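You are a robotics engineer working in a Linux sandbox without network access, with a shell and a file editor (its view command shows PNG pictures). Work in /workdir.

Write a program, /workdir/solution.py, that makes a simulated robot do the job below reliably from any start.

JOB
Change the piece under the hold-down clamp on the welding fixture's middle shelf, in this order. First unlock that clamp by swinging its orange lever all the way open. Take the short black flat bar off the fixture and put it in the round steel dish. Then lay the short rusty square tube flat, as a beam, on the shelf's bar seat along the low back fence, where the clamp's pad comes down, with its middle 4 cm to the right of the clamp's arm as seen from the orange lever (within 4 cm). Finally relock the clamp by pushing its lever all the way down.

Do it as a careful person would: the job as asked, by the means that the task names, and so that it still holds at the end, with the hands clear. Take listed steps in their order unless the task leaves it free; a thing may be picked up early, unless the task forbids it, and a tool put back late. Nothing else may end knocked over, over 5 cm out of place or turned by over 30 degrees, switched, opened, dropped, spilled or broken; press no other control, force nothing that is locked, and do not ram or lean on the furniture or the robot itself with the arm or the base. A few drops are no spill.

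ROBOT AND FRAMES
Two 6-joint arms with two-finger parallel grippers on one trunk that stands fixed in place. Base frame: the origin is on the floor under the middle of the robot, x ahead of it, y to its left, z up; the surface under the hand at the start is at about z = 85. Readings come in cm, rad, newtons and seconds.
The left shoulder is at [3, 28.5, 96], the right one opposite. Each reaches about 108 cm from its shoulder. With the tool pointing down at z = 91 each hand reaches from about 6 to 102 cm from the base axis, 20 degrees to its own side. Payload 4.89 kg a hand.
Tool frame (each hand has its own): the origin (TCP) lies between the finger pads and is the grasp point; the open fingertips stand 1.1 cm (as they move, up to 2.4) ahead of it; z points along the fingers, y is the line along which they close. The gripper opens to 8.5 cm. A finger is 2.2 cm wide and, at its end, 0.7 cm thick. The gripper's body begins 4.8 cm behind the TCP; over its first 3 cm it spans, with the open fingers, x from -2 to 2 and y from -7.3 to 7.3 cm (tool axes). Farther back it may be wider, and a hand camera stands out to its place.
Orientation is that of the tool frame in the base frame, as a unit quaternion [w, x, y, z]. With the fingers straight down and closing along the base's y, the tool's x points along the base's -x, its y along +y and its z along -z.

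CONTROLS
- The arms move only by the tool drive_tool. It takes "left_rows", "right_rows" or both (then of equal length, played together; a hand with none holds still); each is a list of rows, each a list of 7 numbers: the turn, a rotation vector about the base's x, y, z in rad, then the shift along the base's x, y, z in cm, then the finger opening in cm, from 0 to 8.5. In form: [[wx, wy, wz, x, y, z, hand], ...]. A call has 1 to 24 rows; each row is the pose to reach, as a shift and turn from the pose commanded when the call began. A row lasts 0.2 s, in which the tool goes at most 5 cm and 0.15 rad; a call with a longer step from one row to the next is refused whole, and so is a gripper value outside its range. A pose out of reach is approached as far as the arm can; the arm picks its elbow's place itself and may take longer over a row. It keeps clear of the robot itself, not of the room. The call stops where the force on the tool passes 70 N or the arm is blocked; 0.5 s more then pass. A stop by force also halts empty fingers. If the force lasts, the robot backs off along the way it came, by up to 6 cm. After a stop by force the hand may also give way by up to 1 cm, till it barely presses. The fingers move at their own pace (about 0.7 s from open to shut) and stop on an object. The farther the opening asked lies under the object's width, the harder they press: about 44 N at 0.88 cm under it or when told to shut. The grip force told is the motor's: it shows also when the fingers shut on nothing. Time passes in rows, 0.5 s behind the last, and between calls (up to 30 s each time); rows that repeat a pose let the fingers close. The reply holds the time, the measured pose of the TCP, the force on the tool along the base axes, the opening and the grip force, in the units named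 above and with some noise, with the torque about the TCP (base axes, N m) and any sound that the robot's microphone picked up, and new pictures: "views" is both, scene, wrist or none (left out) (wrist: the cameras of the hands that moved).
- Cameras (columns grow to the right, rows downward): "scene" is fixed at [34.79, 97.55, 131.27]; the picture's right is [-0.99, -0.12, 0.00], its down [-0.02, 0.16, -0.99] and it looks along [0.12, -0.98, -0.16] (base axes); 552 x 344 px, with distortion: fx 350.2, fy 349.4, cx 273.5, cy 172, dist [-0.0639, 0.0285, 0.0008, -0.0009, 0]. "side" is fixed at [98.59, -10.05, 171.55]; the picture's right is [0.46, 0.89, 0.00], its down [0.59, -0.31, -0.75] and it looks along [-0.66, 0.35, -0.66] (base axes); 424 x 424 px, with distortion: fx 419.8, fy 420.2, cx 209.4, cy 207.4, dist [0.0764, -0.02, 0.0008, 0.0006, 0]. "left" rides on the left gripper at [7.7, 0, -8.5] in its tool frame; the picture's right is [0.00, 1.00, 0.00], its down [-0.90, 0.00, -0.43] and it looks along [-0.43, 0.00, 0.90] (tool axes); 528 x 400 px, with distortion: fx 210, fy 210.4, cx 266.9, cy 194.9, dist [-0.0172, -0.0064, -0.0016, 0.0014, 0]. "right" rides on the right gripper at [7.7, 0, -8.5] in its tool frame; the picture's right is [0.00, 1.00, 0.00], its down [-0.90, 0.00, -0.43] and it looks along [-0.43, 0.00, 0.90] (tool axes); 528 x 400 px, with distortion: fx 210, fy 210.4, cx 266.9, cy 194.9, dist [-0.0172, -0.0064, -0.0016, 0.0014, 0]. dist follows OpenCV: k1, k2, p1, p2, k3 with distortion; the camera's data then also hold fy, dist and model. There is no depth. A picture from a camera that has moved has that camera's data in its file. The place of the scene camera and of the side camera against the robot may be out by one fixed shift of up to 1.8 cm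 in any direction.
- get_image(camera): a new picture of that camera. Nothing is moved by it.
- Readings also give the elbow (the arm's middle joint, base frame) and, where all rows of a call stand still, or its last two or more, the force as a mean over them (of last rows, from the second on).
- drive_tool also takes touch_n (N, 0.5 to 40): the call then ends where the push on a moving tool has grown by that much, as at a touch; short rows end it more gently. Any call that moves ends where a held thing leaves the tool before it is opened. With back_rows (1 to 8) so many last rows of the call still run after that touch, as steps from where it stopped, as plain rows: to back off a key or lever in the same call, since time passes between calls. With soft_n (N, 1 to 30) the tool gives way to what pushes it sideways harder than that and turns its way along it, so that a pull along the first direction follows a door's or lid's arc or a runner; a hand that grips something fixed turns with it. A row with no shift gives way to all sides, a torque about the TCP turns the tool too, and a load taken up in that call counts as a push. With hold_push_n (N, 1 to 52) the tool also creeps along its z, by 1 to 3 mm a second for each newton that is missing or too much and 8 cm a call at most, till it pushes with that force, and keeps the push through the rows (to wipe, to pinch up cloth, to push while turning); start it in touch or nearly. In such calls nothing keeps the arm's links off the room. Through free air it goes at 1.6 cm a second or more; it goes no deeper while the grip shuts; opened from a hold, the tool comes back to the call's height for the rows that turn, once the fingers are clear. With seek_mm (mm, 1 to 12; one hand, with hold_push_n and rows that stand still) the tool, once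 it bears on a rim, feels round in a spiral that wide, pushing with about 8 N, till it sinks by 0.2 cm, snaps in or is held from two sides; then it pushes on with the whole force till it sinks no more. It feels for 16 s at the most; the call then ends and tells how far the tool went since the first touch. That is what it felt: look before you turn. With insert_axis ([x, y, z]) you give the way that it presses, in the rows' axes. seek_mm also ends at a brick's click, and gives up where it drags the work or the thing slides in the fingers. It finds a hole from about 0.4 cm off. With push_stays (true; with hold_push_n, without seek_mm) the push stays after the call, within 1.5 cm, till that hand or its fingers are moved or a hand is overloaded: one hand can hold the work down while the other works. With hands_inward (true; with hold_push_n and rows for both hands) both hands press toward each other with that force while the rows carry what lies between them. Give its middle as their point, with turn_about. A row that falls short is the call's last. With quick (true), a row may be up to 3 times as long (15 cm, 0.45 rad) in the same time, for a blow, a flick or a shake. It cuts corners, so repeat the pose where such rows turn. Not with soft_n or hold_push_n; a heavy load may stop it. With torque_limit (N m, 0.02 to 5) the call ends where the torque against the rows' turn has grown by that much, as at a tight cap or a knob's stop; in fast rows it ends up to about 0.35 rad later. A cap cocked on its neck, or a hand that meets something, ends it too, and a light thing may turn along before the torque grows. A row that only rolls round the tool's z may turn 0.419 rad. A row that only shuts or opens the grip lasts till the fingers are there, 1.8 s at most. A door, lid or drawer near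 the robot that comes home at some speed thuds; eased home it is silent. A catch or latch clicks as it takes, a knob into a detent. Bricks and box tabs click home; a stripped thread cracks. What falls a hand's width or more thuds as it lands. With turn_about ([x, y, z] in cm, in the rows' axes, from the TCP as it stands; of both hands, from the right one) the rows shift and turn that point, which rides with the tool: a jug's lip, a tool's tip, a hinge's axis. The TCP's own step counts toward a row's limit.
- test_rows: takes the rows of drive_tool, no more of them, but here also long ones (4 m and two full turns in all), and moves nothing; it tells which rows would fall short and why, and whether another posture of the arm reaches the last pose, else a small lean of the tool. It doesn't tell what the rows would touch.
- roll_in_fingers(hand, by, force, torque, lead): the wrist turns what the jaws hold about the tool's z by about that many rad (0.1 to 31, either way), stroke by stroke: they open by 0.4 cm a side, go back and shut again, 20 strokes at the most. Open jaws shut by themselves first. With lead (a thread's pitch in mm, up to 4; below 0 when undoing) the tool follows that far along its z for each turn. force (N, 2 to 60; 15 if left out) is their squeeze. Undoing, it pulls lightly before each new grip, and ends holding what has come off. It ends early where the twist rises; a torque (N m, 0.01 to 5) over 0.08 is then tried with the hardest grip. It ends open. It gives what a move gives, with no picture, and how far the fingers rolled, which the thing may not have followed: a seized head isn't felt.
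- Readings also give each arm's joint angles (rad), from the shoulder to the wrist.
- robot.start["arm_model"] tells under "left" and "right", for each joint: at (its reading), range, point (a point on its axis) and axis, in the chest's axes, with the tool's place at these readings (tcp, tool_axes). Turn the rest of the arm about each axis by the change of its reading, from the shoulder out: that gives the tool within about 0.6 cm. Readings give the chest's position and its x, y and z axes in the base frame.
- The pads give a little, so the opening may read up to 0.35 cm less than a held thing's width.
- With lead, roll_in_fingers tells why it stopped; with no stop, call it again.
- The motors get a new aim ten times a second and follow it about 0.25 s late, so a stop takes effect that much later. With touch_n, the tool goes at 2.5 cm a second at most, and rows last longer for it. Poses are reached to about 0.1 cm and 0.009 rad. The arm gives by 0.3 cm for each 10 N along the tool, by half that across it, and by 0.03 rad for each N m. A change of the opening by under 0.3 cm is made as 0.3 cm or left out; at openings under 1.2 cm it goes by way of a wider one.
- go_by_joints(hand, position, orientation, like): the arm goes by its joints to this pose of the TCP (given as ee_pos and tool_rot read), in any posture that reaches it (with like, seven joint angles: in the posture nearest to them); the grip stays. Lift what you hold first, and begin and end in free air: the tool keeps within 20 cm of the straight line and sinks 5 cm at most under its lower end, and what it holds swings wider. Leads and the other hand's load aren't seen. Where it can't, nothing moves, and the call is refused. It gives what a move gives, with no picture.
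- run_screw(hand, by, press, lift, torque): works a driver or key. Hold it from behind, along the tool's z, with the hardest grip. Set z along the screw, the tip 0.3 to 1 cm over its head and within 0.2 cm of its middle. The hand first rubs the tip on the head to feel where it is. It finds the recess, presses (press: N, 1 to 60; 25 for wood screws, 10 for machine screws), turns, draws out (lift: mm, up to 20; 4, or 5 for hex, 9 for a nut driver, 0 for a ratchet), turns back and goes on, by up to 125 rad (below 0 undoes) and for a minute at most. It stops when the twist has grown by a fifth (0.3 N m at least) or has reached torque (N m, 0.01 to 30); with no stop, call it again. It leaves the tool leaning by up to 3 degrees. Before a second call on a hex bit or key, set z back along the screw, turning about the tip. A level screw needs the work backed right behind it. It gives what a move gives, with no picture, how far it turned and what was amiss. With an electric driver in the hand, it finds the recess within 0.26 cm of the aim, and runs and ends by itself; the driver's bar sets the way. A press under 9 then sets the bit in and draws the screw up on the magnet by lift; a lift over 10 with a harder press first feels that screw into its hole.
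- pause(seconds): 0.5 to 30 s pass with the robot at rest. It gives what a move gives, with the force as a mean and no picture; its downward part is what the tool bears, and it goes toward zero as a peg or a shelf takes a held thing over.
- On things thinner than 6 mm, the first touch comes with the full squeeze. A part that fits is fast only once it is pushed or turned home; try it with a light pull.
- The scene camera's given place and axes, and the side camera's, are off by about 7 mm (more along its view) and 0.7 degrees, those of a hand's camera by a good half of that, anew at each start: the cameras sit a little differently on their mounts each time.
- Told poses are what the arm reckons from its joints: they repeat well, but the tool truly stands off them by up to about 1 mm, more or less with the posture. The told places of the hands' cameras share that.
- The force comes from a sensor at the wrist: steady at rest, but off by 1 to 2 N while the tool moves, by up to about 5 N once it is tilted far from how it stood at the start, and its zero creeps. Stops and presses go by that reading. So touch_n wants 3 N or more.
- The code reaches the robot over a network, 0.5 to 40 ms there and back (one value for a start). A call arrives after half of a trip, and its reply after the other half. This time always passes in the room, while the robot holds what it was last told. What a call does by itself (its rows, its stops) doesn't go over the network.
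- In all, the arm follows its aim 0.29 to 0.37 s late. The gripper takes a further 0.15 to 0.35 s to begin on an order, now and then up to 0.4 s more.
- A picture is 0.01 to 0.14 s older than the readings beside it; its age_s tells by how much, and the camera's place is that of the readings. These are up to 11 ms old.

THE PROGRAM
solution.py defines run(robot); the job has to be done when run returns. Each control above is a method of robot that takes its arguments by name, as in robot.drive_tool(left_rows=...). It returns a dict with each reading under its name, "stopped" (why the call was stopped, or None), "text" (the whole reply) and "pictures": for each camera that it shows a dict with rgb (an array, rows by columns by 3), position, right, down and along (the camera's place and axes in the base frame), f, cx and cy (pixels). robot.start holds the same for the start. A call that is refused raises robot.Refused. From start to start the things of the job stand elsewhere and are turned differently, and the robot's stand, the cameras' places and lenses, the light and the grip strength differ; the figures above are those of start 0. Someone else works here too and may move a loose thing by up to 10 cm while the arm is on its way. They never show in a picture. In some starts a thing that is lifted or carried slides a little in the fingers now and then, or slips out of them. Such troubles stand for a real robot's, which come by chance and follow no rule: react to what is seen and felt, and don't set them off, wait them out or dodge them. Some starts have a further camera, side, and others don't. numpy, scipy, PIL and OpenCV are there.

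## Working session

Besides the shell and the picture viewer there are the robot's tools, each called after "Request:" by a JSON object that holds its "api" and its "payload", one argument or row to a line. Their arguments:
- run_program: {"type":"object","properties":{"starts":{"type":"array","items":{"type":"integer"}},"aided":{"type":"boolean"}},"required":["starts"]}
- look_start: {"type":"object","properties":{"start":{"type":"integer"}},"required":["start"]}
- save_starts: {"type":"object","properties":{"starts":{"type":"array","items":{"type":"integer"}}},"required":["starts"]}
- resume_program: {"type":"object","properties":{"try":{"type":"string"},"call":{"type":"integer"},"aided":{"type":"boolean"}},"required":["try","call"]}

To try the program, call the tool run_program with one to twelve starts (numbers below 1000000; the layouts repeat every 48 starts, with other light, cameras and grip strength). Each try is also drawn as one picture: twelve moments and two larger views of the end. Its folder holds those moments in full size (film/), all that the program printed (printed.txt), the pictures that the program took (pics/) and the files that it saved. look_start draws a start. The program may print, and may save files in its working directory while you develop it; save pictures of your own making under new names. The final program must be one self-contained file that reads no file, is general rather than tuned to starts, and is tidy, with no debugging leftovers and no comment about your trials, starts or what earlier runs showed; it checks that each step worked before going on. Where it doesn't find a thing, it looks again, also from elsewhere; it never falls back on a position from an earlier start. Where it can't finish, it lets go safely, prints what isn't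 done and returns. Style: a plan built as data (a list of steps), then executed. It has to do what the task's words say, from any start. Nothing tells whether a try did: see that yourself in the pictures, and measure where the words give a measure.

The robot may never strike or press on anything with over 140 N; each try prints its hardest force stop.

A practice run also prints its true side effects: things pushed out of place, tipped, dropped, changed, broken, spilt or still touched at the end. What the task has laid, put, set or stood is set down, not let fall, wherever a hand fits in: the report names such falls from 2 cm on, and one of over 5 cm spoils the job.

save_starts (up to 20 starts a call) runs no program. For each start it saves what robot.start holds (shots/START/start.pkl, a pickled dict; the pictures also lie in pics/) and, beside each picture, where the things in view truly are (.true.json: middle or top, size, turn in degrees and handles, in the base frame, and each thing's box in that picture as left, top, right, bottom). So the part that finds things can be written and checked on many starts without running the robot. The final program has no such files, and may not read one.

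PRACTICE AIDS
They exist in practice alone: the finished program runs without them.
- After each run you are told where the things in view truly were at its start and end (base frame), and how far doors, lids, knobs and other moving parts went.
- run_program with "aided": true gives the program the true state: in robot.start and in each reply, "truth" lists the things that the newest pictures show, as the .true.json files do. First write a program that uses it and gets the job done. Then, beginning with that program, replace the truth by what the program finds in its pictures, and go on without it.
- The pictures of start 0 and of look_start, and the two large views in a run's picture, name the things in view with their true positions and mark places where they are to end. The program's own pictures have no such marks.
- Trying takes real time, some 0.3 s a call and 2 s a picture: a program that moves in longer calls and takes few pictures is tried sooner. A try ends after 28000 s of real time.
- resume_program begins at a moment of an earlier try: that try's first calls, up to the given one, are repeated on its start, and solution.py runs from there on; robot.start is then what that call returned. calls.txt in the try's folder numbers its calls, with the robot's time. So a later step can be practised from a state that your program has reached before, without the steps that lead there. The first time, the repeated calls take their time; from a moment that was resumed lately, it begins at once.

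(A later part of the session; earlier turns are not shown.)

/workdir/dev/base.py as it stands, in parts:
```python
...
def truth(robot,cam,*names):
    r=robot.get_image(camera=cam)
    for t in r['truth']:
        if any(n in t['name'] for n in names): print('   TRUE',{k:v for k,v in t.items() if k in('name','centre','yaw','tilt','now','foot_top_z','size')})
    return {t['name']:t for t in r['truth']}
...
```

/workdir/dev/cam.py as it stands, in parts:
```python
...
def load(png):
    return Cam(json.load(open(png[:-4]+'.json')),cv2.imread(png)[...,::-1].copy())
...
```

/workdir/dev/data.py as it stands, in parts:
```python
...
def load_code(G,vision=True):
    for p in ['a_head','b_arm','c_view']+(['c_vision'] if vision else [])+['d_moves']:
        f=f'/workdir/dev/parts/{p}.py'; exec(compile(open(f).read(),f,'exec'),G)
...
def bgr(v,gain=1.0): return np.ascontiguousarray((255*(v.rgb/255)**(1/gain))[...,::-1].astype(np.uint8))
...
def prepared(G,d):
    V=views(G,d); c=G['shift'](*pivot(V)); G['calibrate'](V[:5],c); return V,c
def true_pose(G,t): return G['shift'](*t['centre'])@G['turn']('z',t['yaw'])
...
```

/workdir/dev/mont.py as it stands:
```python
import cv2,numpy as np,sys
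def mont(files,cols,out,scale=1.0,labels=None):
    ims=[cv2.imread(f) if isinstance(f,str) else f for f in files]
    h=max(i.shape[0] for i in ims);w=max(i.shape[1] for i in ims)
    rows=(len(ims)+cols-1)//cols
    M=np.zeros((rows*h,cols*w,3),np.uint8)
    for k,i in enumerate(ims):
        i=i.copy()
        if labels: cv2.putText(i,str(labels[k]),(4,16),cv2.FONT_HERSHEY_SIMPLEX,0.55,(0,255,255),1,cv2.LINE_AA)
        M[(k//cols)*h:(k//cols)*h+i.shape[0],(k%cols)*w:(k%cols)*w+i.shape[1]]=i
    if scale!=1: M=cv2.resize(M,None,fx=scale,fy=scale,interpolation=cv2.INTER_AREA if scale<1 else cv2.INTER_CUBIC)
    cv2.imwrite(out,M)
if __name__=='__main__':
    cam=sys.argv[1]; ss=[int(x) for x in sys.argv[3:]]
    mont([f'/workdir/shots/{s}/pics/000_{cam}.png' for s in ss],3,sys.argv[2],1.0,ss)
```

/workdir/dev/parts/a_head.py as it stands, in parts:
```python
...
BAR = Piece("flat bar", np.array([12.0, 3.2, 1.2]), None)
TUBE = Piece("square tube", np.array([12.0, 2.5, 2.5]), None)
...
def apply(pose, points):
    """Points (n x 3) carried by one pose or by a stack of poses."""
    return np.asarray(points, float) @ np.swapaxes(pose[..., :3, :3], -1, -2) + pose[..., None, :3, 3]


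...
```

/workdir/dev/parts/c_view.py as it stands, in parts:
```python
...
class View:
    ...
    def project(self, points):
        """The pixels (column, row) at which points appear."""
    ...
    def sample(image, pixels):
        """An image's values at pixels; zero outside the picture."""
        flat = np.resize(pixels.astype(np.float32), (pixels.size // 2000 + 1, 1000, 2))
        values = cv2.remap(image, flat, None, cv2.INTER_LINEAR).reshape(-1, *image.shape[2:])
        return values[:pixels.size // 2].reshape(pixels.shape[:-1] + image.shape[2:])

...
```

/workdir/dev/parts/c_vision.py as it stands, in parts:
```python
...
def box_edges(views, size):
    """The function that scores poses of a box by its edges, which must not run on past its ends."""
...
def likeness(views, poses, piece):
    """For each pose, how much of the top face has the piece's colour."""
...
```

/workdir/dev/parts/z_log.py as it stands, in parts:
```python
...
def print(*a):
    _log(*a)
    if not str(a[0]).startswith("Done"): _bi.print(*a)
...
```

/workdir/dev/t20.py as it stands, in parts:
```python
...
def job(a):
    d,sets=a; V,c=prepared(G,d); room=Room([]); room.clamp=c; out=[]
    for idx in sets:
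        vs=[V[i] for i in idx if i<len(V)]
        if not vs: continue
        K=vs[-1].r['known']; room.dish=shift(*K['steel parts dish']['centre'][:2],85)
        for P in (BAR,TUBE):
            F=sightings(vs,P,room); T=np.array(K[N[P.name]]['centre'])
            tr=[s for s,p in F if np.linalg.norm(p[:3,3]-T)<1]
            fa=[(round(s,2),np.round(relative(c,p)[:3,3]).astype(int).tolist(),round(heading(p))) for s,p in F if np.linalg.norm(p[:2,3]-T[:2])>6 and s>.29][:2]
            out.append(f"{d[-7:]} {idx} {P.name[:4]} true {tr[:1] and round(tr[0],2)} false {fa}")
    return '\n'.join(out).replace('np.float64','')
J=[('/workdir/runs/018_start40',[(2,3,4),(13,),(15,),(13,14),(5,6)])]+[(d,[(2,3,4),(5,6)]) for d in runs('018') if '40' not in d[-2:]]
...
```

```bash
cd /workdir; grep -v "travel\|route\|look \[\|feel False\|fingers " runs/019_start7/log.txt | sed -n '11,200p' | sed 's/array//g; s/np.float64//g; s/  */ /g' | cut -c1-200
```

```text
Done: unlock the middle clamp.
 V piece flat bar (([ 8.89, -3.97, -6.2 ]), 90) err [ 0.09 -0.14 -0. 0.47] [0.4 0.35] true (([ 9.04, -3.89, -6.2 ]), -90.0, 0)
 LIFT flat bar [ 8.89 -3.97 -6.2 ] left grip [-4. 0. 1.93] z [ 0. 0. -1.] spot [-15.68 -44.75 -31.5 ]
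 V piece flat bar (([ 8.84, -3.92, -6.2 ]), 90) err [ 0.03 -0.2 -0. -0.38] [0.4 0.3] true (([ 9.04, -3.89, -6.2 ]), -90.0, 0)
 INJECT drop of flat bar at [ 0.89 -17.94 -5.11]
 [42] stop: ['heard: thud'] F [-0.2, 0.5, -0.3] at [ -0.38 -22.07 -4. ]
Trying to put the flat bar in the dish: the left arm was held up: the held thing left the tool.
The flat bar slipped out of the left hand.
 V piece flat bar (([ -7.88, -14.3 , -33.5 ]), 137) err [ 0.24 -0.07 0. -1.41] [0.52 0.33] true (([ -7.75, -14.51, -33.5 ]), 138.0, 0)
 V piece flat bar (([ -7.91, -14.3 , -33.5 ]), 137) err [ 0.26 -0.05 0. -1.29] [0.54 0.34] true (([ -7.75, -14.51, -33.5 ]), 138.0, 0)
 LIFT flat bar [ -7.91 -14.3 -33.5 ] left grip [4.5 0. 1.93] z [ 0. 0. -1.] spot [-15.68 -44.75 -31.5 ]
 V piece flat bar (([ -7.75, -14.59, -33.5 ]), 138) err [-0.05 0.06 0. 0.45] [0.51 0.32] true (([ -7.75, -14.51, -33.5 ]), 138.0, 0)
 V held BAD flat bar moved [ 0.08 0. -1.02] 9.8 err [ 0.06 0.01 -0.98] [0.37 0.22]
 V dish [-15.36 -44.95 -34.1 ] err [ 0.24 -0.02] [0.47 0.3 0.36]
 [77] stop: stopped in row 16 (left hand): touch [] F [-0.3, 0.0, -3.7] at [-12.18 -48.07 -28.6 ]
 feel True [77] left at [-12.18 -48.07 -28.6 ] err [0. 0. 0.] F [-0.3 0. -3.7] w 3.19
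Trying to put the flat bar in the dish: the flat bar came to bear too high up.
 V held BAD flat bar moved [-0.07 0. 0.09] 0.3 err [ 0.04 0.06 -0.9 ] [0.44 0.42]
 V dish [-15.36 -44.79 -34.1 ] err [0.24 0.14] [0.53 0.31 0.29]
 [88] stop: stopped in row 17 (left hand): touch [] F [-0.1, 0.5, -2.7] at [-12.32 -47.85 -28.61]
 feel True [88] left at [-12.32 -47.85 -28.61] err [0. 0. 0.] F [-0.1 0.5 -2.7] w 3.19
 V dish [-15.61 -44.74 -34.1 ] err [-0.01 0.19] [0.73 0.66 0.73]
 V piece flat bar (([-15.95, -44.82, -31.9 ]), -48) err [-0.33 -0.19 0.2 -0.85] [0.62 0.46] true (([-15.6 , -44.93, -32.1 ]), -47.0, 0)
Done: put the flat bar in the dish.
 V piece square tube (([-16.89, 7.5 , -32.85]), 36) err [-0.25 0.34 -0.05 -0.35] [0.43 0.41] true (([-16.48, 7.37, -32.8 ]), 36.0, 0)
 LIFT square tube [-16.89 7.5 -32.85] left grip [-3. 0. 1.34] z [ 0. 0. -1.] spot [10.48 -4. -5.55]
 V piece square tube (([-16.66, 7.59, -32.85]), 36) err [-0.01 0.28 -0.05 -0.48] [0.45 0.38] true (([-16.48, 7.37, -32.8 ]), 36.0, 0)
 [102] stop: stopped in row 3 (left hand): touch [] F [-0.1, 0.5, 0.7] at [-19.03 5.89 -29.44]
 feel True [102] left at [-19.03 5.89 -29.44] err [0. 0. 0.] F [-0.1 0.5 0.7] w 4.72
Trying to lay the tube on the bar seat: the hand touched something on its way to the square tube.
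 V piece square tube (([-21.51, 0.69, -32.85]), 36) err [ 0.06 -0.01 -0.05 0.68] [0.49 0.42] true (([-21.57, 0.66, -32.8 ]), 35.0, 0)
 V piece square tube (([-21.68, 0.91, -32.85]), 34) err [ 0.05 0.26 -0.05 -0.58] [0.4 0.34] true (([-21.57, 0.66, -32.8 ]), 35.0, 0)
 LIFT square tube [-21.68 0.91 -32.85] left grip [-3. 0. 1.34] z [ 0. 0. -1.] spot [10.48 -4. -5.55]
 V piece square tube (([-21.71, 0.84, -32.85]), 37) err [-0.01 0.22 -0.05 1.74] [0.38 0.32] true (([-21.57, 0.66, -32.8 ]), 35.0, 0)
 INJECT drop of square tube at [ 7. -9.97 -3.09]
 [126] stop: ['heard: thud'] F [-0.5, 0.3, 0.0] at [ 6.66 -13. -1.87]
Trying to lay the tube on the bar seat: the left arm was held up: the held thing left the tool.
The square tube slipped out of the left hand.
 V piece BAD square tube (([ 9.39, -13.98, -31.85]), 103) err [ 0.19 0.4 -0.25 0.01] [0.52 0.16] true (([ 8.95, -13.89, -31.6 ]), -77.0, 180)
 V piece square tube (([ 9.07, -13.98, -31.85]), 103) err [ 0.12 0.09 -0.25 -0.01] [0.48] true (([ 8.95, -13.89, -31.6 ]), -77.0, 180)
 DRAG square tube [ 9.07 -13.98 -31.85] ('left', 'on', ([ 8.14, -13.99, -28.12]), 'by', ([-5.71, 5.55, 0. ]), 'z', ([ 0.71, 0. , -0.71]), 'x', ([-0.71, 0. , -0.71]))
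 [150] stop: stopped in row 12 (left hand): touch [] F [0.8, 0.2, 0.4] at [ 8.12 -14. -27.92]
 feel True [150] left at [ 8.12 -14. -27.92] err [0. 0. 0.] F [0.8 0.2 0.4] w 0.0
 V piece BAD square tube (([ 4.44, -9.15, -31.85]), 99) err [ 0.26 0.45 -0.25 -4.21] [0.48 0.42] true (([ 3.94, -8.99, -31.6 ]), -77.0, 180)
 DRAG square tube [ 4.44 -9.15 -31.85] ('left', 'on', ([ 3.11, -9.92, -28.45]), 'by', ([-7.84, 1.35, 0. ]), 'z', ([ 0.75, 0.43, -0.5 ]), 'x', ([0.43, 0.25, 0.87]))
 [159] stop: stopped in row 12 (left hand): touch [] F [0.3, 0.2, 1.0] at [ 3.11 -9.95 -28.22]
 feel True [159] left at [ 3.11 -9.95 -28.22] err [0. 0. 0.] F [0.3 0.2 1. ] w 0.0
 V piece BAD square tube (([ -2.81, -8.35, -32.85]), 92) err [-0.25 -0.46 -0.05 1.87] [0.39 0.28] true (([ -2.36, -8.6 , -32.8 ]), -90.0, 90)
 DRAG square tube [ -2.81 -8.35 -32.85] ('left', 'on', ([ -4.02, -8.36, -29.41]), 'by', ([-7.76, 1.65, 0. ]), 'z', ([ 0.71, 0. , -0.71]), 'x', ([ 0., -1., 0.]))
 [168] stop: stopped in row 15 (left hand): touch [] F [-0.1, -0.6, 0.7] at [ -4.02 -8.4 -29.56]
 feel True [168] left at [ -4.02 -8.4 -29.56] err [0. 0. 0.] F [-0.1 -0.6 0.7] w 0.0
 V piece BAD square tube None err None [0.3 0.26] true (([ -9.76, -7.02, -32.8 ]), -90.0, 90)
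 V piece BAD square tube None err None [0.32 0.25] true (([ -9.76, -7.02, -32.8 ]), -90.0, 90)
 V piece BAD square tube None err None [0.33 0.27] true (([ -9.76, -7.02, -32.8 ]), -90.0, 90)
 V piece BAD square tube None err None [0.32 0.23] true (([ -9.76, -7.02, -32.8 ]), -90.0, 90)
 V piece square tube (([ -9.91, -6.88, -32.85]), 89) err [-0.13 -0.15 -0.05 -1.22] [0.37 0.27] true (([ -9.76, -7.02, -32.8 ]), -90.0, 90)
 V piece BAD square tube None err None [0.33 0.25] true (([ -9.76, -7.02, -32.8 ]), -90.0, 90)
 V piece BAD square tube None err None [0.34 0.26] true (([ -9.76, -7.02, -32.8 ]), -90.0, 90)
 V piece BAD square tube None err None [0.33 0.24] true (([ -9.76, -7.02, -32.8 ]), -90.0, 90)
 V piece BAD square tube None err None [0.27 0.27] true (([ -9.76, -7.02, -32.8 ]), -90.0, 90)
 V piece BAD square tube None err None [0.19 0.18] true (([ -9.76, -7.02, -32.8 ]), -90.0, 90)
 V piece BAD square tube None err None [0.24 0.23] true (([ -9.76, -7.02, -32.8 ]), -90.0, 90)
 V piece BAD square tube None err None [0.21 0.21] true (([ -9.76, -7.02, -32.8 ]), -90.0, 90)
Trying to lay the tube on the bar seat: the square tube is nowhere to be seen.
 V piece BAD square tube None err None [0.32 0.26] true (([ -9.76, -7.02, -32.8 ]), -90.0, 90)
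 V piece BAD square tube None err None [0.33 0.25] true (([ -9.76, -7.02, -32.8 ]), -90.0, 90)
 V piece BAD square tube None err None [0.33 0.26] true (([ -9.76, -7.02, -32.8 ]), -90.0, 90)
 V piece BAD square tube None err None [0.32 0.25] true (([ -9.76, -7.02, -32.8 ]), -90.0, 90)
 V piece square tube (([-10. , -6.96, -32.85]), 89) err [-0.06 -0.24 -0.05 -0.56] [0.37 0.27] true (([ -9.76, -7.02, -32.8 ]), -90.0, 90)
 V piece square tube (([-10.07, -7. , -32.85]), 90) err [-0.02 -0.31 -0.05 0.24] [0.36 0.26] true (([ -9.76, -7.02, -32.8 ]), -90.0, 90)
 PLAN square tube right grip [-3. 0. 1.49] z [ 0.17 -0. -0.98] spot [-19. -18. -32.85]
 LIFT square tube [-10.07 -7. -32.85] right grip [-3. 0. 1.49] z [ 0.17 -0. -0.98] spot [-19. -18. -32.85]
 V piece square tube (([ -9.72, -7.27, -32.85]), 90) err [ 0.25 0.03 -0.05 -0.49] [0.42 0.35] true (([ -9.76, -7.02, -32.8 ]), -90.0, 90)
 V held BAD square tube moved [ 0.1 -0. 0.44] 6.1 err [-0.09 -0.03 0.43] [0.46 0.27]
 [264] stop: stopped in row 4 (right hand): touch [] F [0.5, 0.9, -0.7] at [-16.66 -20.32 -31.07]
 feel True [264] right at [-16.66 -20.32 -31.07] err [0. 0. 0.] F [ 0.5 0.9 -0.7] w 2.52
 V piece square tube (([-18.87, -17.58, -32.85]), 134) err [-0.05 0.3 -0.05 -0.85] [0.38 0.29] true (([-19.04, -17.83, -32.8 ]), -45.0, 90)
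 LIFT square tube [-18.87 -17.58 -32.85] left grip [-3.5 0. 1.34] z [ 0. 0. -1.] spot [10.48 -4. -5.55]
 V piece square tube (([-19.2 , -18.06, -32.85]), 136) err [ 0.04 -0.28 -0.05 0.98] [0.37 0.28] true (([-19.04, -17.83, -32.8 ]), -45.0, 90)
 V held square tube moved [0.01 0. 0. ] 0.8 err [-0.02 0.02 -0.04] [0.59 0.39]
 [293] stop: stopped in row 8 (left hand): touch [] F [-0.2, 0.5, 0.3] at [ 9.82 -7.5 -4.12]
 feel True [293] left at [ 9.82 -7.5 -4.12] err [0. 0. 0.] F [-0.2 0.5 0.3] w 2.52
 [295] stop: stopped in row 10 (left hand): touch [] F [-0.9, -0.1, -1.4] at [10.44 -7.46 -4.01]
 feel True [295] left at [10.44 -7.46 -4.01] err [0. 0. 0.] F [-0.9 -0.1 -1.4] w 2.52
 V piece square tube (([10.28, -4.07, -5.55]), 89) err [-0.02 -0.05 -0.05 -1.17] [0.44 0.33] true (([10.34, -4.08, -5.5 ]), -90.0, 90)
Done: lay the tube on the bar seat.
 [309] stop: stopped in row 16 (left hand): touch [] F [-2.6, -1.7, 0.1] at [-10.86 -0.11 -2.47]
 feel True [309] left at [-10.86 -0.11 -2.47] err [0. 0. 0.] F [-2.6 -1.7 0.1] w 1.15
 V lever 0.0 [ 0.93 -0.5 ] true -0.0
Done: relock the middle clamp.
Done: take the hands away.
clock 805.5 calls 316 cpu 147.2
```

```bash
cd /workdir; export OMP_NUM_THREADS=1 OPENBLAS_NUM_THREADS=1; cat > dev/t22.py <<'E'
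import sys; sys.path.insert(0,'/workdir/dev')
from data import *
G={}; load_code(G); globals().update(G)
V,c=prepared(G,sys.argv[1]); name=sys.argv[2]; P=BAR if name=='flat bar' else TUBE
ims=[];lab=[]
for v in V:
    if v.r['call'] in eval(sys.argv[3]) and name in v.truth:
        T=true_pose(G,v.truth[name]); u=v.project(T[:3,3]).astype(int); h=85
        im=cv2.copyMakeBorder(bgr(v),h,h,h,h,cv2.BORDER_CONSTANT)[u[1]:u[1]+2*h,u[0]:u[0]+2*h]
        e=box_edges([v],P.size)(T[None])[0]; l=likeness([v],T[None],P)[0]; tone=v.sample(v.tone,v.project(apply(T,[(x,0,P.size[2]/2) for x in (-4,-2,0,2,4)]))[None])[0].mean(0)-v.arm.table_tone
        ims.append(cv2.resize(im,None,fx=1.5,fy=1.5,interpolation=cv2.INTER_CUBIC)); lab.append(f"{v.r['call']} e{e:.2f} l{l:.2f} t{tone[0]:.2f},{tone[1]:.2f}")
mont(ims,6,'/workdir/dev/m1.png',1.0,lab)
E
grep "look \[" runs/019_start7/log.txt | tr -d ' \n' | sed 's/look//g'; python dev/t22.py runs/019_start7 "rusty tube end" "range(90,200)"
```

```text
[1][2][7][9][11][13][15][27][29][31][47][49][51][53][55][57][74][85][94][97][99][108][110][112][132][134][136][140][145][155][165][173][175][177][179][181][183][185][187][189][192][194][196][198][200][202][204][208][213][215][219][221][223][225][227][229][231][234][236][238][240][242][244][249][260][272][275][289][302][314]Traceback (most recent call last):
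  File "/workdir/dev/t22.py", line 11, in <module>
    ims.append(cv2.resize(im,None,fx=1.5,fy=1.5,interpolation=cv2.INTER_CUBIC)); lab.append(f"{v.r['call']} e{e:.2f} l{l:.2f} t{tone[0]:.2f},{tone[1]:.2f}")
               ~~~~~~~~~~^^^^^^^^^^^^^^^^^^^^^^^^^^^^^^^^^^^^^^^^^^^^^^^^^^^^^
cv2.error: OpenCV(4.12.0) /io/opencv/modules/imgproc/src/resize.cpp:4208: error: (-215:Assertion failed) !ssize.empty() in function 'resize'
```

View /workdir/dev/m1.png

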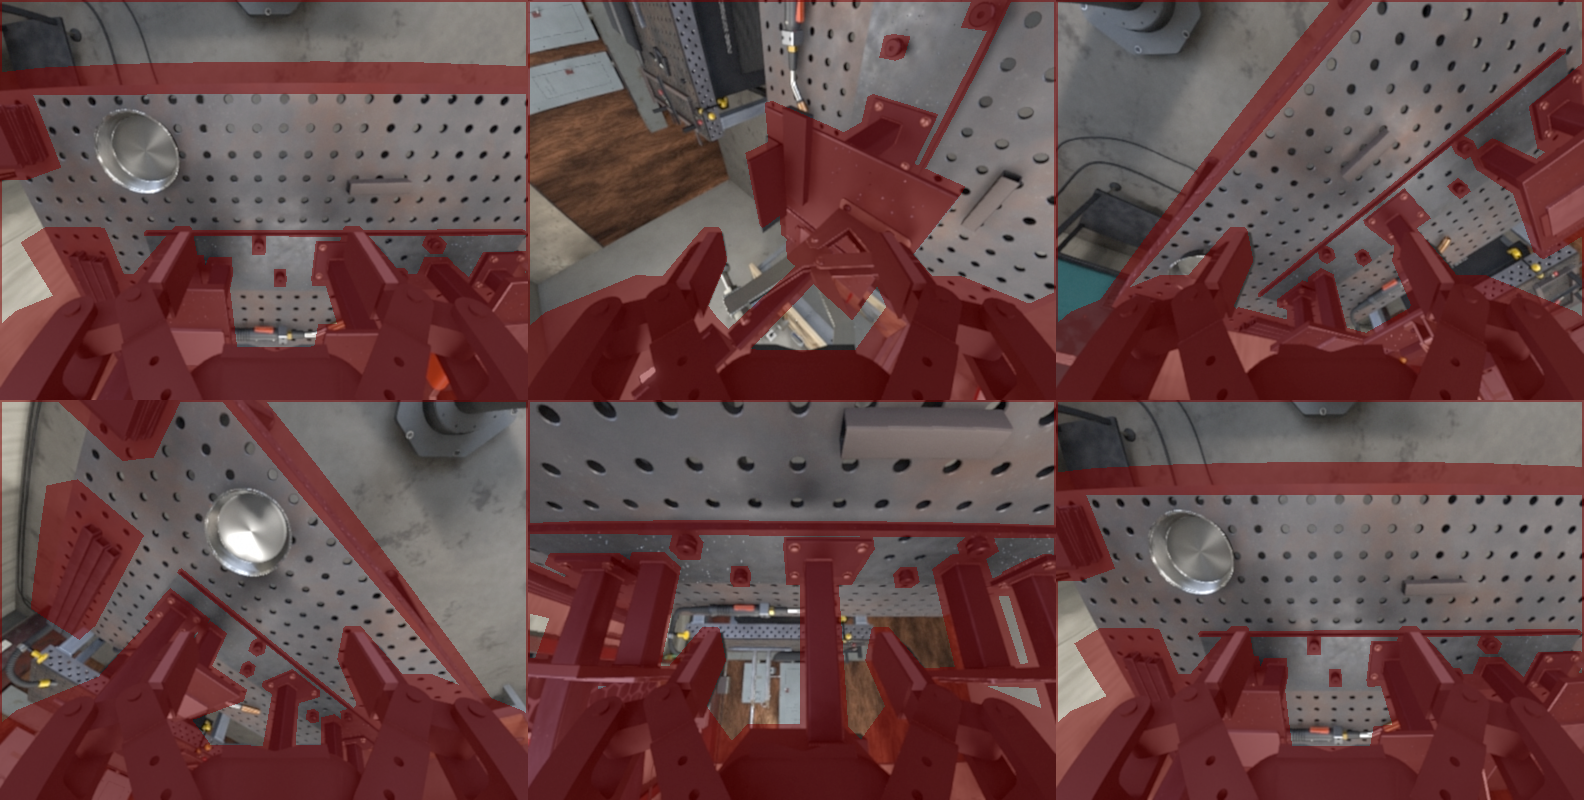

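```bash
cd /workdir; export OMP_NUM_THREADS=1 OPENBLAS_NUM_THREADS=1; sed -i 's/astype(int); h=85/astype(int).clip(0,[527,399]); h=85/' dev/t22.py; python dev/t22.py runs/019_start7 "rusty tube end" "(97,99,108,110,112,140,145,155,165,173,175,177,179,183,185,249,272,275)"
```

```text
(no output)
```

View /workdir/dev/m1.png

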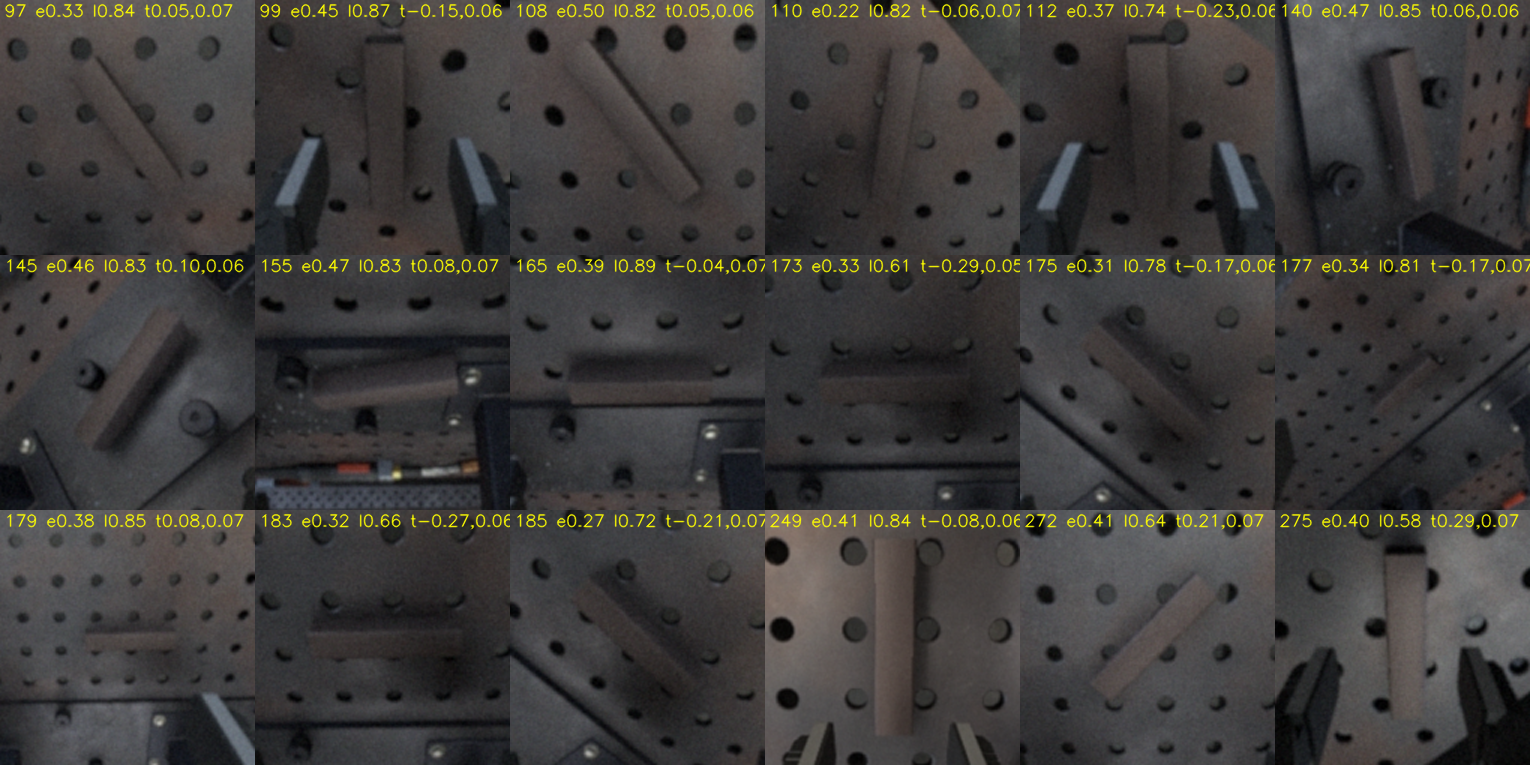

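```bash
cd /workdir; export OMP_NUM_THREADS=1 OPENBLAS_NUM_THREADS=1; cat > dev/t23.py <<'E'
import sys; sys.path.insert(0,'/workdir/dev')
from data import *
R=[]
for s in range(52):
    st=pickle.load(open(f'/workdir/shots/{s}/start.pkl','rb'))
    for k in ('left','right'):
        im=st['pictures'][k]['rgb'].astype(np.float32); g=im.mean(-1)
        p=im[365:398,225:305]; hp=p-cv2.GaussianBlur(p,(0,0),2)
        e=lambda a,b:np.percentile(np.abs(cv2.GaussianBlur(g,(0,0),a)-cv2.GaussianBlur(g,(0,0),b)),99.5)
        R.append((s,k=='left',np.median(g[:220]),hp.mean(-1).std(),(hp[...,0]-hp[...,2]).std(),e(.5,1)/e(1.5,3)))
R=np.array(R)
for i,n in enumerate(['bright','lumanoise','chromanoise','sharp']):
    print(n,np.percentile(R[:,2+i],[0,10,50,90,100]),'start7',R[14,2+i],'start1',R[2,2+i])
L=R[R[:,1]==1]; q=L[:,5]*np.sqrt(L[:,2])/np.sqrt(L[:,3]); print(L[np.argsort(q)[:10]])
E
python dev/t23.py
```

```text
bright [ 52.67  59.07  67.08  77.7  100.67] start7 70.0 start1 78.0
lumanoise [0.6  0.72 1.48 3.46 8.39] start7 2.081946849822998 start1 1.8016865253448486
chromanoise [0.53 0.57 0.86 1.45 4.38] start7 1.4405508041381836 start1 0.708820104598999
sharp [0.44 0.5  0.66 0.86 1.01] start7 0.4466720223426819 start1 0.7750681042671204
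[[ 3.    1.   52.67  5.23  1.75  0.63]
 [38.    1.   69.67  7.01  4.38  0.66]
 [29.    1.   72.67  7.59  3.29  0.71]
 [31.    1.   74.33  3.5   1.01  0.48]
 [28.    1.   67.67  6.61  1.85  0.72]
 [51.    1.   63.67  3.83  1.08  0.61]
 [42.    1.   61.67  2.21  1.55  0.48]
 [ 7.    1.   70.    2.08  1.44  0.45]
 [14.    1.   77.    3.15  1.25  0.55]
 [16.    1.   67.    2.01  1.02  0.48]]
```

Request:
{"api": "run_program", "payload": {
  "starts": [31,42,16,38],
  "aided": true
}}

```text
start 31: the program ran to its end; ended at 433 s after 176 calls; force stops 0; side effects: scrap end was dropped, not set down; flat bar was dropped, not set down; picture: runs/020_start31/film.png
truly, at the start (base frame, cm): middle clamp lever middle [47.8, 23.8, 116.8], turned to -0.0 degrees (shut 0.0, open 58.0); flat bar middle [64.0, 20.0, 112.9], turned -90.0 degrees; steel parts dish middle [38.7, -17.4, 87.1], turned -84.0 degrees; rusty tube end middle [40.0, 2.2, 86.3], turned 167.0 degrees; crossbar seat top [65.4, 25.1, 112.3], turned -90.0 degrees; right clamp bar middle [61.3, -6.0, 138.7], turned to 0.0 degrees (shut -1.0, open 82.0); right push clamp lever middle [64.7, -13.6, 133.5], turned to 0.0 degrees (shut 0.0, open 98.0); right clamp lever middle [62.9, -19.5, 138.7], turned to -0.0 degrees (shut 0.0, open 58.0); middle clamp bar middle [61.4, 23.8, 118.2], turned to -0.0 degrees (shut -1.0, open 82.0); left clamp bar middle [61.3, 56.2, 138.1], turned to 0.0 degrees (shut -1.0, open 82.0); foot plate middle [65.9, -2.6, 104.8], turned -90.0 degrees; welding fixture middle [63.7, 24.8, 115.6], turned -90.0 degrees
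truly, at the end (base frame, cm): middle clamp lever middle [47.8, 23.8, 116.8], turned to -0.0 degrees (shut 0.0, open 58.0); flat bar middle [38.5, -17.2, 87.4], turned 150.0 degrees; steel parts dish middle [38.5, -17.3, 87.1], turned -85.0 degrees; rusty tube end middle [65.3, 19.8, 113.6], turned -90.0 degrees; crossbar seat top [65.4, 25.1, 112.3], turned -90.0 degrees; left clamp bar middle [61.3, 56.2, 138.1], turned to -0.0 degrees (shut -1.0, open 82.0); left push clamp lever middle [62.1, 58.6, 133.6], turned to 98.0 degrees (shut 0.0, open 98.0); left clamp lever middle [62.9, 69.7, 138.1], turned to 0.0 degrees (shut 0.0, open 58.0); middle clamp bar middle [61.4, 23.8, 118.2], turned to 0.0 degrees (shut -1.0, open 82.0); right clamp lever middle [62.9, -19.5, 138.7], turned to 0.0 degrees (shut 0.0, open 58.0); foot plate middle [32.4, -40.0, 91.3], turned -90.0 degrees; foot plate middle [65.4, 51.8, 104.8], turned -90.0 degrees; foot plate middle [33.3, -40.2, 90.7], turned -90.0 degrees; foot plate middle [33.0, -40.2, 90.1], turned -90.0 degrees
truly, parts that move: middle clamp lever turns from 0 (shut) to 58 (open) degrees: -0 at the start, -0 to 58 on the way, -0 at the end; right clamp bar turns from -1 (shut) to 82 (open) degrees: 0 at the start, 0 to 0 on the way, -0 at the end; right push clamp lever turns from 0 (shut) to 98 (open) degrees: 0 at the start, 0 to 0 on the way, 0 at the end; right clamp lever turns from 0 (shut) to 58 (open) degrees: -0 at the start, -0 to -0 on the way, 0 at the end; middle clamp bar turns from -1 (shut) to 82 (open) degrees: -0 at the start, -0 to 79.7 on the way, 0 at the end; left clamp bar turns from -1 (shut) to 82 (open) degrees: 0 at the start, 0 to 0 on the way, -0 at the end; left push clamp lever turns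 from 0 (shut) to 98 (open) degrees: 98 at the start, 98 to 98 on the way, 98 at the end; torch trigger slides from 0 (shut) to 5 (open) mm: -0 at the start, -0 to -0 on the way, -0 at the end
Trying to put the flat bar in the dish: the left arm was held up: the held thing left the tool.
The flat bar slipped out of the left hand.
Trying to put the flat bar in the dish: the flat bar is not where it was.
Trying to put the flat bar in the dish: the flat bar is not where it was.
Trying to lay the tube on the bar seat: the left arm was held up: the held thing left the tool.
The square tube slipped out of the left hand.
clock 433.2 calls 176 cpu 78.5

start 42: the program ran to its end; ended at 547 s after 210 calls; force stops 0; side effects: flat bar was dropped, not set down; picture: runs/020_start42/film.png
truly, at the start (base frame, cm): middle clamp lever middle [47.8, 23.8, 116.8], turned to -0.0 degrees (shut 0.0, open 58.0); flat bar middle [64.0, 20.0, 112.9], turned -90.0 degrees; steel parts dish middle [37.5, -19.3, 87.1], turned -54.0 degrees; rusty tube end middle [38.4, 14.0, 86.3], turned -15.0 degrees; crossbar seat top [65.4, 25.1, 112.3], turned -90.0 degrees; right clamp bar middle [61.3, -6.0, 138.7], turned to 0.0 degrees (shut -1.0, open 82.0); right push clamp lever middle [64.7, -13.6, 133.5], turned to 0.0 degrees (shut 0.0, open 98.0); right push clamp plunger middle [66.1, -5.6, 133.5], slid to 0.0 (shut -0.1, open 1.4); right clamp lever middle [62.9, -19.5, 138.7], turned to -0.0 degrees (shut 0.0, open 58.0); left clamp bar middle [61.3, 56.2, 138.1], turned to 0.0 degrees (shut -1.0, open 82.0); middle clamp bar middle [61.4, 23.8, 118.2], turned to -0.0 degrees (shut -1.0, open 82.0); left push clamp lever middle [62.1, 58.6, 133.6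], turned to 98.0 degrees (shut 0.0, open 98.0); left push clamp plunger middle [66.1, 57.0, 133.6], slid to 1.21 (shut -0.1, open 1.4); foot plate middle [65.9, -2.6, 104.8], turned -90.0 degrees
truly, at the end (base frame, cm): middle clamp lever middle [49.0, 23.8, 123.8], turned to 56.6 degrees (shut 0.0, open 58.0); flat bar middle [60.2, 4.8, 86.8], turned 88.0 degrees; steel parts dish middle [37.5, -19.3, 87.1], turned -54.0 degrees; rusty tube end middle [38.4, 14.0, 86.3], turned -15.0 degrees; crossbar seat top [65.4, 25.1, 112.3], turned -90.0 degrees; left clamp bar middle [61.3, 56.2, 138.1], turned to -0.0 degrees (shut -1.0, open 82.0); left push clamp lever middle [62.1, 58.6, 133.6], turned to 98.0 degrees (shut 0.0, open 98.0); left push clamp plunger middle [66.1, 57.0, 133.6], slid to 1.21 (shut -0.1, open 1.4); middle clamp bar middle [57.4, 23.8, 122.4], turned to 75.9 degrees (shut -1.0, open 82.0); left clamp lever middle [62.9, 69.7, 138.1], turned to 0.0 degrees (shut 0.0, open 58.0); right clamp lever middle [62.9, -19.5, 138.7], turned to 0.0 degrees (shut 0.0, open 58.0); foot plate middle [32.4, -40.0, 91.3], turned -90.0 degrees; foot plate middle [65.4, 51.8, 104.8], turned -90.0 degrees; foot plate middle [33.3, -40.2, 90.7], turned -90.0 degrees; foot plate middle [33.0, -40.2, 90.1], turned -90.0 degrees
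truly, parts that move: middle clamp lever turns from 0 (shut) to 58 (open) degrees: -0 at the start, -0 to 57.8 on the way, 56.6 at the end; right clamp bar turns from -1 (shut) to 82 (open) degrees: 0 at the start, 0 to 0 on the way, -0 at the end; right push clamp lever turns from 0 (shut) to 98 (open) degrees: 0 at the start, 0 to 0 on the way, 0 at the end; right push clamp plunger slides from -1 (shut) to 14 (open) mm: 0 at the start, 0 to 0 on the way, -0 at the end; right clamp lever turns from 0 (shut) to 58 (open) degrees: -0 at the start, -0 to -0 on the way, 0 at the end; left clamp bar turns from -1 (shut) to 82 (open) degrees: 0 at the start, 0 to 0 on the way, -0 at the end; middle clamp bar turns from -1 (shut) to 82 (open) degrees: -0 at the start, -0 to 79.4 on the way, 75.9 at the end; left push clamp lever turns from 0 (shut) to 98 (open) degrees: 98 at the start, 98 to 98 on the way, 98 at the end
Trying to put the flat bar in the dish: the left arm was held up: the held thing left the tool.
The flat bar slipped out of the left hand.
Not done: put the flat bar in the dish; lay the tube on the bar seat; relock the middle clamp; take the hands away.
clock 547.4 calls 210 cpu 125.3

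start 16: the program ran to its end; ended at 507 s after 208 calls; force stops 0; side effects: flat bar was dropped, not set down; scrap end was dropped, not set down; picture: runs/020_start16/film.png
truly, at the start (base frame, cm): middle clamp lever middle [47.8, 23.8, 116.8], turned to -0.0 degrees (shut 0.0, open 58.0); flat bar middle [64.0, 20.0, 112.9], turned -90.0 degrees; steel parts dish middle [37.6, -8.2, 87.1], turned -21.0 degrees; rusty tube end middle [29.8, 14.7, 86.3], turned 153.0 degrees; crossbar seat top [65.4, 25.1, 112.3], turned -90.0 degrees; right clamp bar middle [61.3, -6.0, 138.7], turned to 0.0 degrees (shut -1.0, open 82.0); right push clamp lever middle [64.7, -13.6, 133.5], turned to 0.0 degrees (shut 0.0, open 98.0); right clamp lever middle [62.9, -19.5, 138.7], turned to -0.0 degrees (shut 0.0, open 58.0); left clamp bar middle [61.3, 56.2, 138.1], turned to 0.0 degrees (shut -1.0, open 82.0); middle clamp bar middle [61.4, 23.8, 118.2], turned to -0.0 degrees (shut -1.0, open 82.0); left push clamp lever middle [62.1, 58.6, 133.6], turned to 98.0 degrees (shut 0.0, open 98.0); left push clamp plunger middle [66.1, 57.0, 133.6], slid to 1.21 (shut -0.1, open 1.4); foot plate middle [65.9, -2.6, 104.8], turned -90.0 degrees
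truly, at the end (base frame, cm): middle clamp lever middle [47.8, 23.8, 116.8], turned to -0.0 degrees (shut 0.0, open 58.0); flat bar middle [37.6, -8.3, 87.4], turned -15.0 degrees; steel parts dish middle [37.6, -8.2, 87.1], turned -21.0 degrees; rusty tube end middle [65.4, 19.8, 113.6], turned 90.0 degrees; crossbar seat top [65.4, 25.1, 112.3], turned -90.0 degrees; left clamp bar middle [61.3, 56.2, 138.1], turned to -0.0 degrees (shut -1.0, open 82.0); left push clamp lever middle [62.1, 58.6, 133.6], turned to 98.0 degrees (shut 0.0, open 98.0); left push clamp plunger middle [66.1, 57.0, 133.6], slid to 1.21 (shut -0.1, open 1.4); left clamp lever middle [62.9, 69.7, 138.1], turned to 0.0 degrees (shut 0.0, open 58.0); middle clamp bar middle [61.4, 23.8, 118.2], turned to 0.0 degrees (shut -1.0, open 82.0); right clamp lever middle [62.9, -19.5, 138.7], turned to 0.0 degrees (shut 0.0, open 58.0); foot plate middle [32.4, -40.0, 91.3], turned -90.0 degrees; foot plate middle [65.4, 51.8, 104.8], turned -90.0 degrees; foot plate middle [33.3, -40.2, 90.7], turned -90.0 degrees; foot plate middle [33.0, -40.2, 90.1], turned -90.0 degrees
truly, parts that move: middle clamp lever turns from 0 (shut) to 58 (open) degrees: -0 at the start, -0 to 58 on the way, -0 at the end; right clamp bar turns from -1 (shut) to 82 (open) degrees: 0 at the start, 0 to 0 on the way, -0 at the end; right push clamp lever turns from 0 (shut) to 98 (open) degrees: 0 at the start, 0 to 0 on the way, 0 at the end; right clamp lever turns from 0 (shut) to 58 (open) degrees: -0 at the start, -0 to -0 on the way, 0 at the end; left clamp bar turns from -1 (shut) to 82 (open) degrees: 0 at the start, 0 to 0 on the way, -0 at the end; middle clamp bar turns from -1 (shut) to 82 (open) degrees: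 -0 at the start, -0 to 79.7 on the way, 0 at the end; left push clamp lever turns from 0 (shut) to 98 (open) degrees: 98 at the start, 98 to 98 on the way, 98 at the end; left push clamp plunger slides from -1 (shut) to 14 (open) mm: 12.1 at the start, 12.1 to 12.1 on the way, 12.1 at the end
Trying to put the flat bar in the dish: the left arm was held up: the held thing left the tool.
The flat bar slipped out of the left hand.
Trying to put the flat bar in the dish: the flat bar is not where it was.
Trying to put the flat bar in the dish: the flat bar is not where it was.
Trying to put the flat bar in the dish: the flat bar is not where it was.
Trying to put the flat bar in the dish: the flat bar is not where it was.
Trying to put the flat bar in the dish: the flat bar is not where it was.
Trying to lay the tube on the bar seat: the left arm was held up: stopped in row 12 (left hand): the held thing left the tool; the commanded pose is now the measured one.
The square tube slipped out of the left hand.
Trying to lay the tube on the bar seat: the left arm was held up: the held thing left the tool.
The square tube slipped out of the left hand.
clock 506.5 calls 208 cpu 100.1

start 38: the program ran to its end; ended at 627 s after 206 calls; force stops 0; side effects: flat bar was dropped, not set down; flat bar was let fall 27 cm into its place; picture: runs/020_start38/film.png
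truly, at the start (base frame, cm): middle clamp lever middle [47.8, 18.8, 116.8], turned to -0.0 degrees (shut 0.0, open 58.0); flat bar middle [64.0, 15.0, 112.9], turned -90.0 degrees; steel parts dish middle [36.2, -12.8, 87.1], turned 22.0 degrees; rusty tube end middle [29.7, 19.1, 86.3], turned 61.0 degrees; crossbar seat top [65.4, 20.1, 112.3], turned -90.0 degrees; right clamp bar middle [61.3, -11.0, 138.7], turned to 0.0 degrees (shut -1.0, open 82.0); right push clamp lever middle [64.7, -18.6, 133.5], turned to 0.0 degrees (shut 0.0, open 98.0); right clamp lever middle [62.9, -24.5, 138.7], turned to -0.0 degrees (shut 0.0, open 58.0); left clamp bar middle [61.3, 51.2, 138.1], turned to 0.0 degrees (shut -1.0, open 82.0); left push clamp lever middle [62.1, 53.6, 133.6], turned to 98.0 degrees (shut 0.0, open 98.0); middle clamp bar middle [61.4, 18.8, 118.2], turned to -0.0 degrees (shut -1.0, open 82.0); left push clamp plunger middle [66.1, 52.0, 133.6], slid to 1.21 (shut -0.1, open 1.4); left clamp lever middle [62.9, 64.7, 138.1], turned to -0.0 degrees (shut 0.0, open 58.0); foot plate middle [65.9, -7.6, 104.8], turned -90.0 degrees
truly, at the end (base frame, cm): middle clamp lever middle [49.0, 18.8, 123.7], turned to 56.4 degrees (shut 0.0, open 58.0); flat bar middle [59.1, 7.4, 86.8], turned 105.0 degrees; steel parts dish middle [36.2, -12.8, 87.1], turned 22.0 degrees; rusty tube end middle [29.7, 19.1, 86.3], turned 61.0 degrees; crossbar seat top [65.4, 20.1, 112.3], turned -90.0 degrees; left clamp bar middle [61.3, 51.2, 138.1], turned to -0.0 degrees (shut -1.0, open 82.0); left push clamp lever middle [62.1, 53.6, 133.6], turned to 98.0 degrees (shut 0.0, open 98.0); left push clamp plunger middle [66.1, 52.0, 133.6], slid to 1.21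 (shut -0.1, open 1.4); left clamp lever middle [62.9, 64.7, 138.1], turned to 0.0 degrees (shut 0.0, open 58.0); middle clamp bar middle [57.5, 18.8, 122.3], turned to 75.2 degrees (shut -1.0, open 82.0); foot plate middle [32.4, -45.0, 91.3], turned -90.0 degrees; right push clamp lever middle [64.7, -18.6, 133.5], turned to -0.0 degrees (shut 0.0, open 98.0); foot plate middle [33.3, -45.2, 90.7], turned -90.0 degrees; foot plate middle [65.4, 46.8, 104.8], turned -90.0 degrees; foot plate middle [33.0, -45.2, 90.1], turned -90.0 degrees; foot plate middle [32.5, -45.1, 89.5], turned -88.0 degrees
truly, parts that move: middle clamp lever turns from 0 (shut) to 58 (open) degrees: -0 at the start, -0 to 57.8 on the way, 56.4 at the end; right clamp bar turns from -1 (shut) to 82 (open) degrees: 0 at the start, 0 to 0 on the way, -0 at the end; right push clamp lever turns from 0 (shut) to 98 (open) degrees: 0 at the start, 0 to 0 on the way, -0 at the end; right clamp lever turns from 0 (shut) to 58 (open) degrees: -0 at the start, -0 to -0 on the way, -0 at the end; left clamp bar turns from -1 (shut) to 82 (open) degrees: 0 at the start, 0 to 0 on the way, -0 at the end; left push clamp lever turns from 0 (shut) to 98 (open) degrees: 98 at the start, 98 to 98 on the way, 98 at the end; middle clamp bar turns from -1 (shut) to 82 (open) degrees: -0 at the start, -0 to 79.2 on the way, 75.2 at the end; left push clamp plunger slides from -1 (shut) to 14 (open) mm: 12.1 at the start, 12.1 to 12.1 on the way, 12.1 at the end
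The flat bar slipped out of the left hand.
Trying to put the flat bar in the dish: the flat bar has to be taken again.
Not done: put the flat bar in the dish; lay the tube on the bar seat; relock the middle clamp; take the hands away.
clock 627.0 calls 206 cpu 130.7
```

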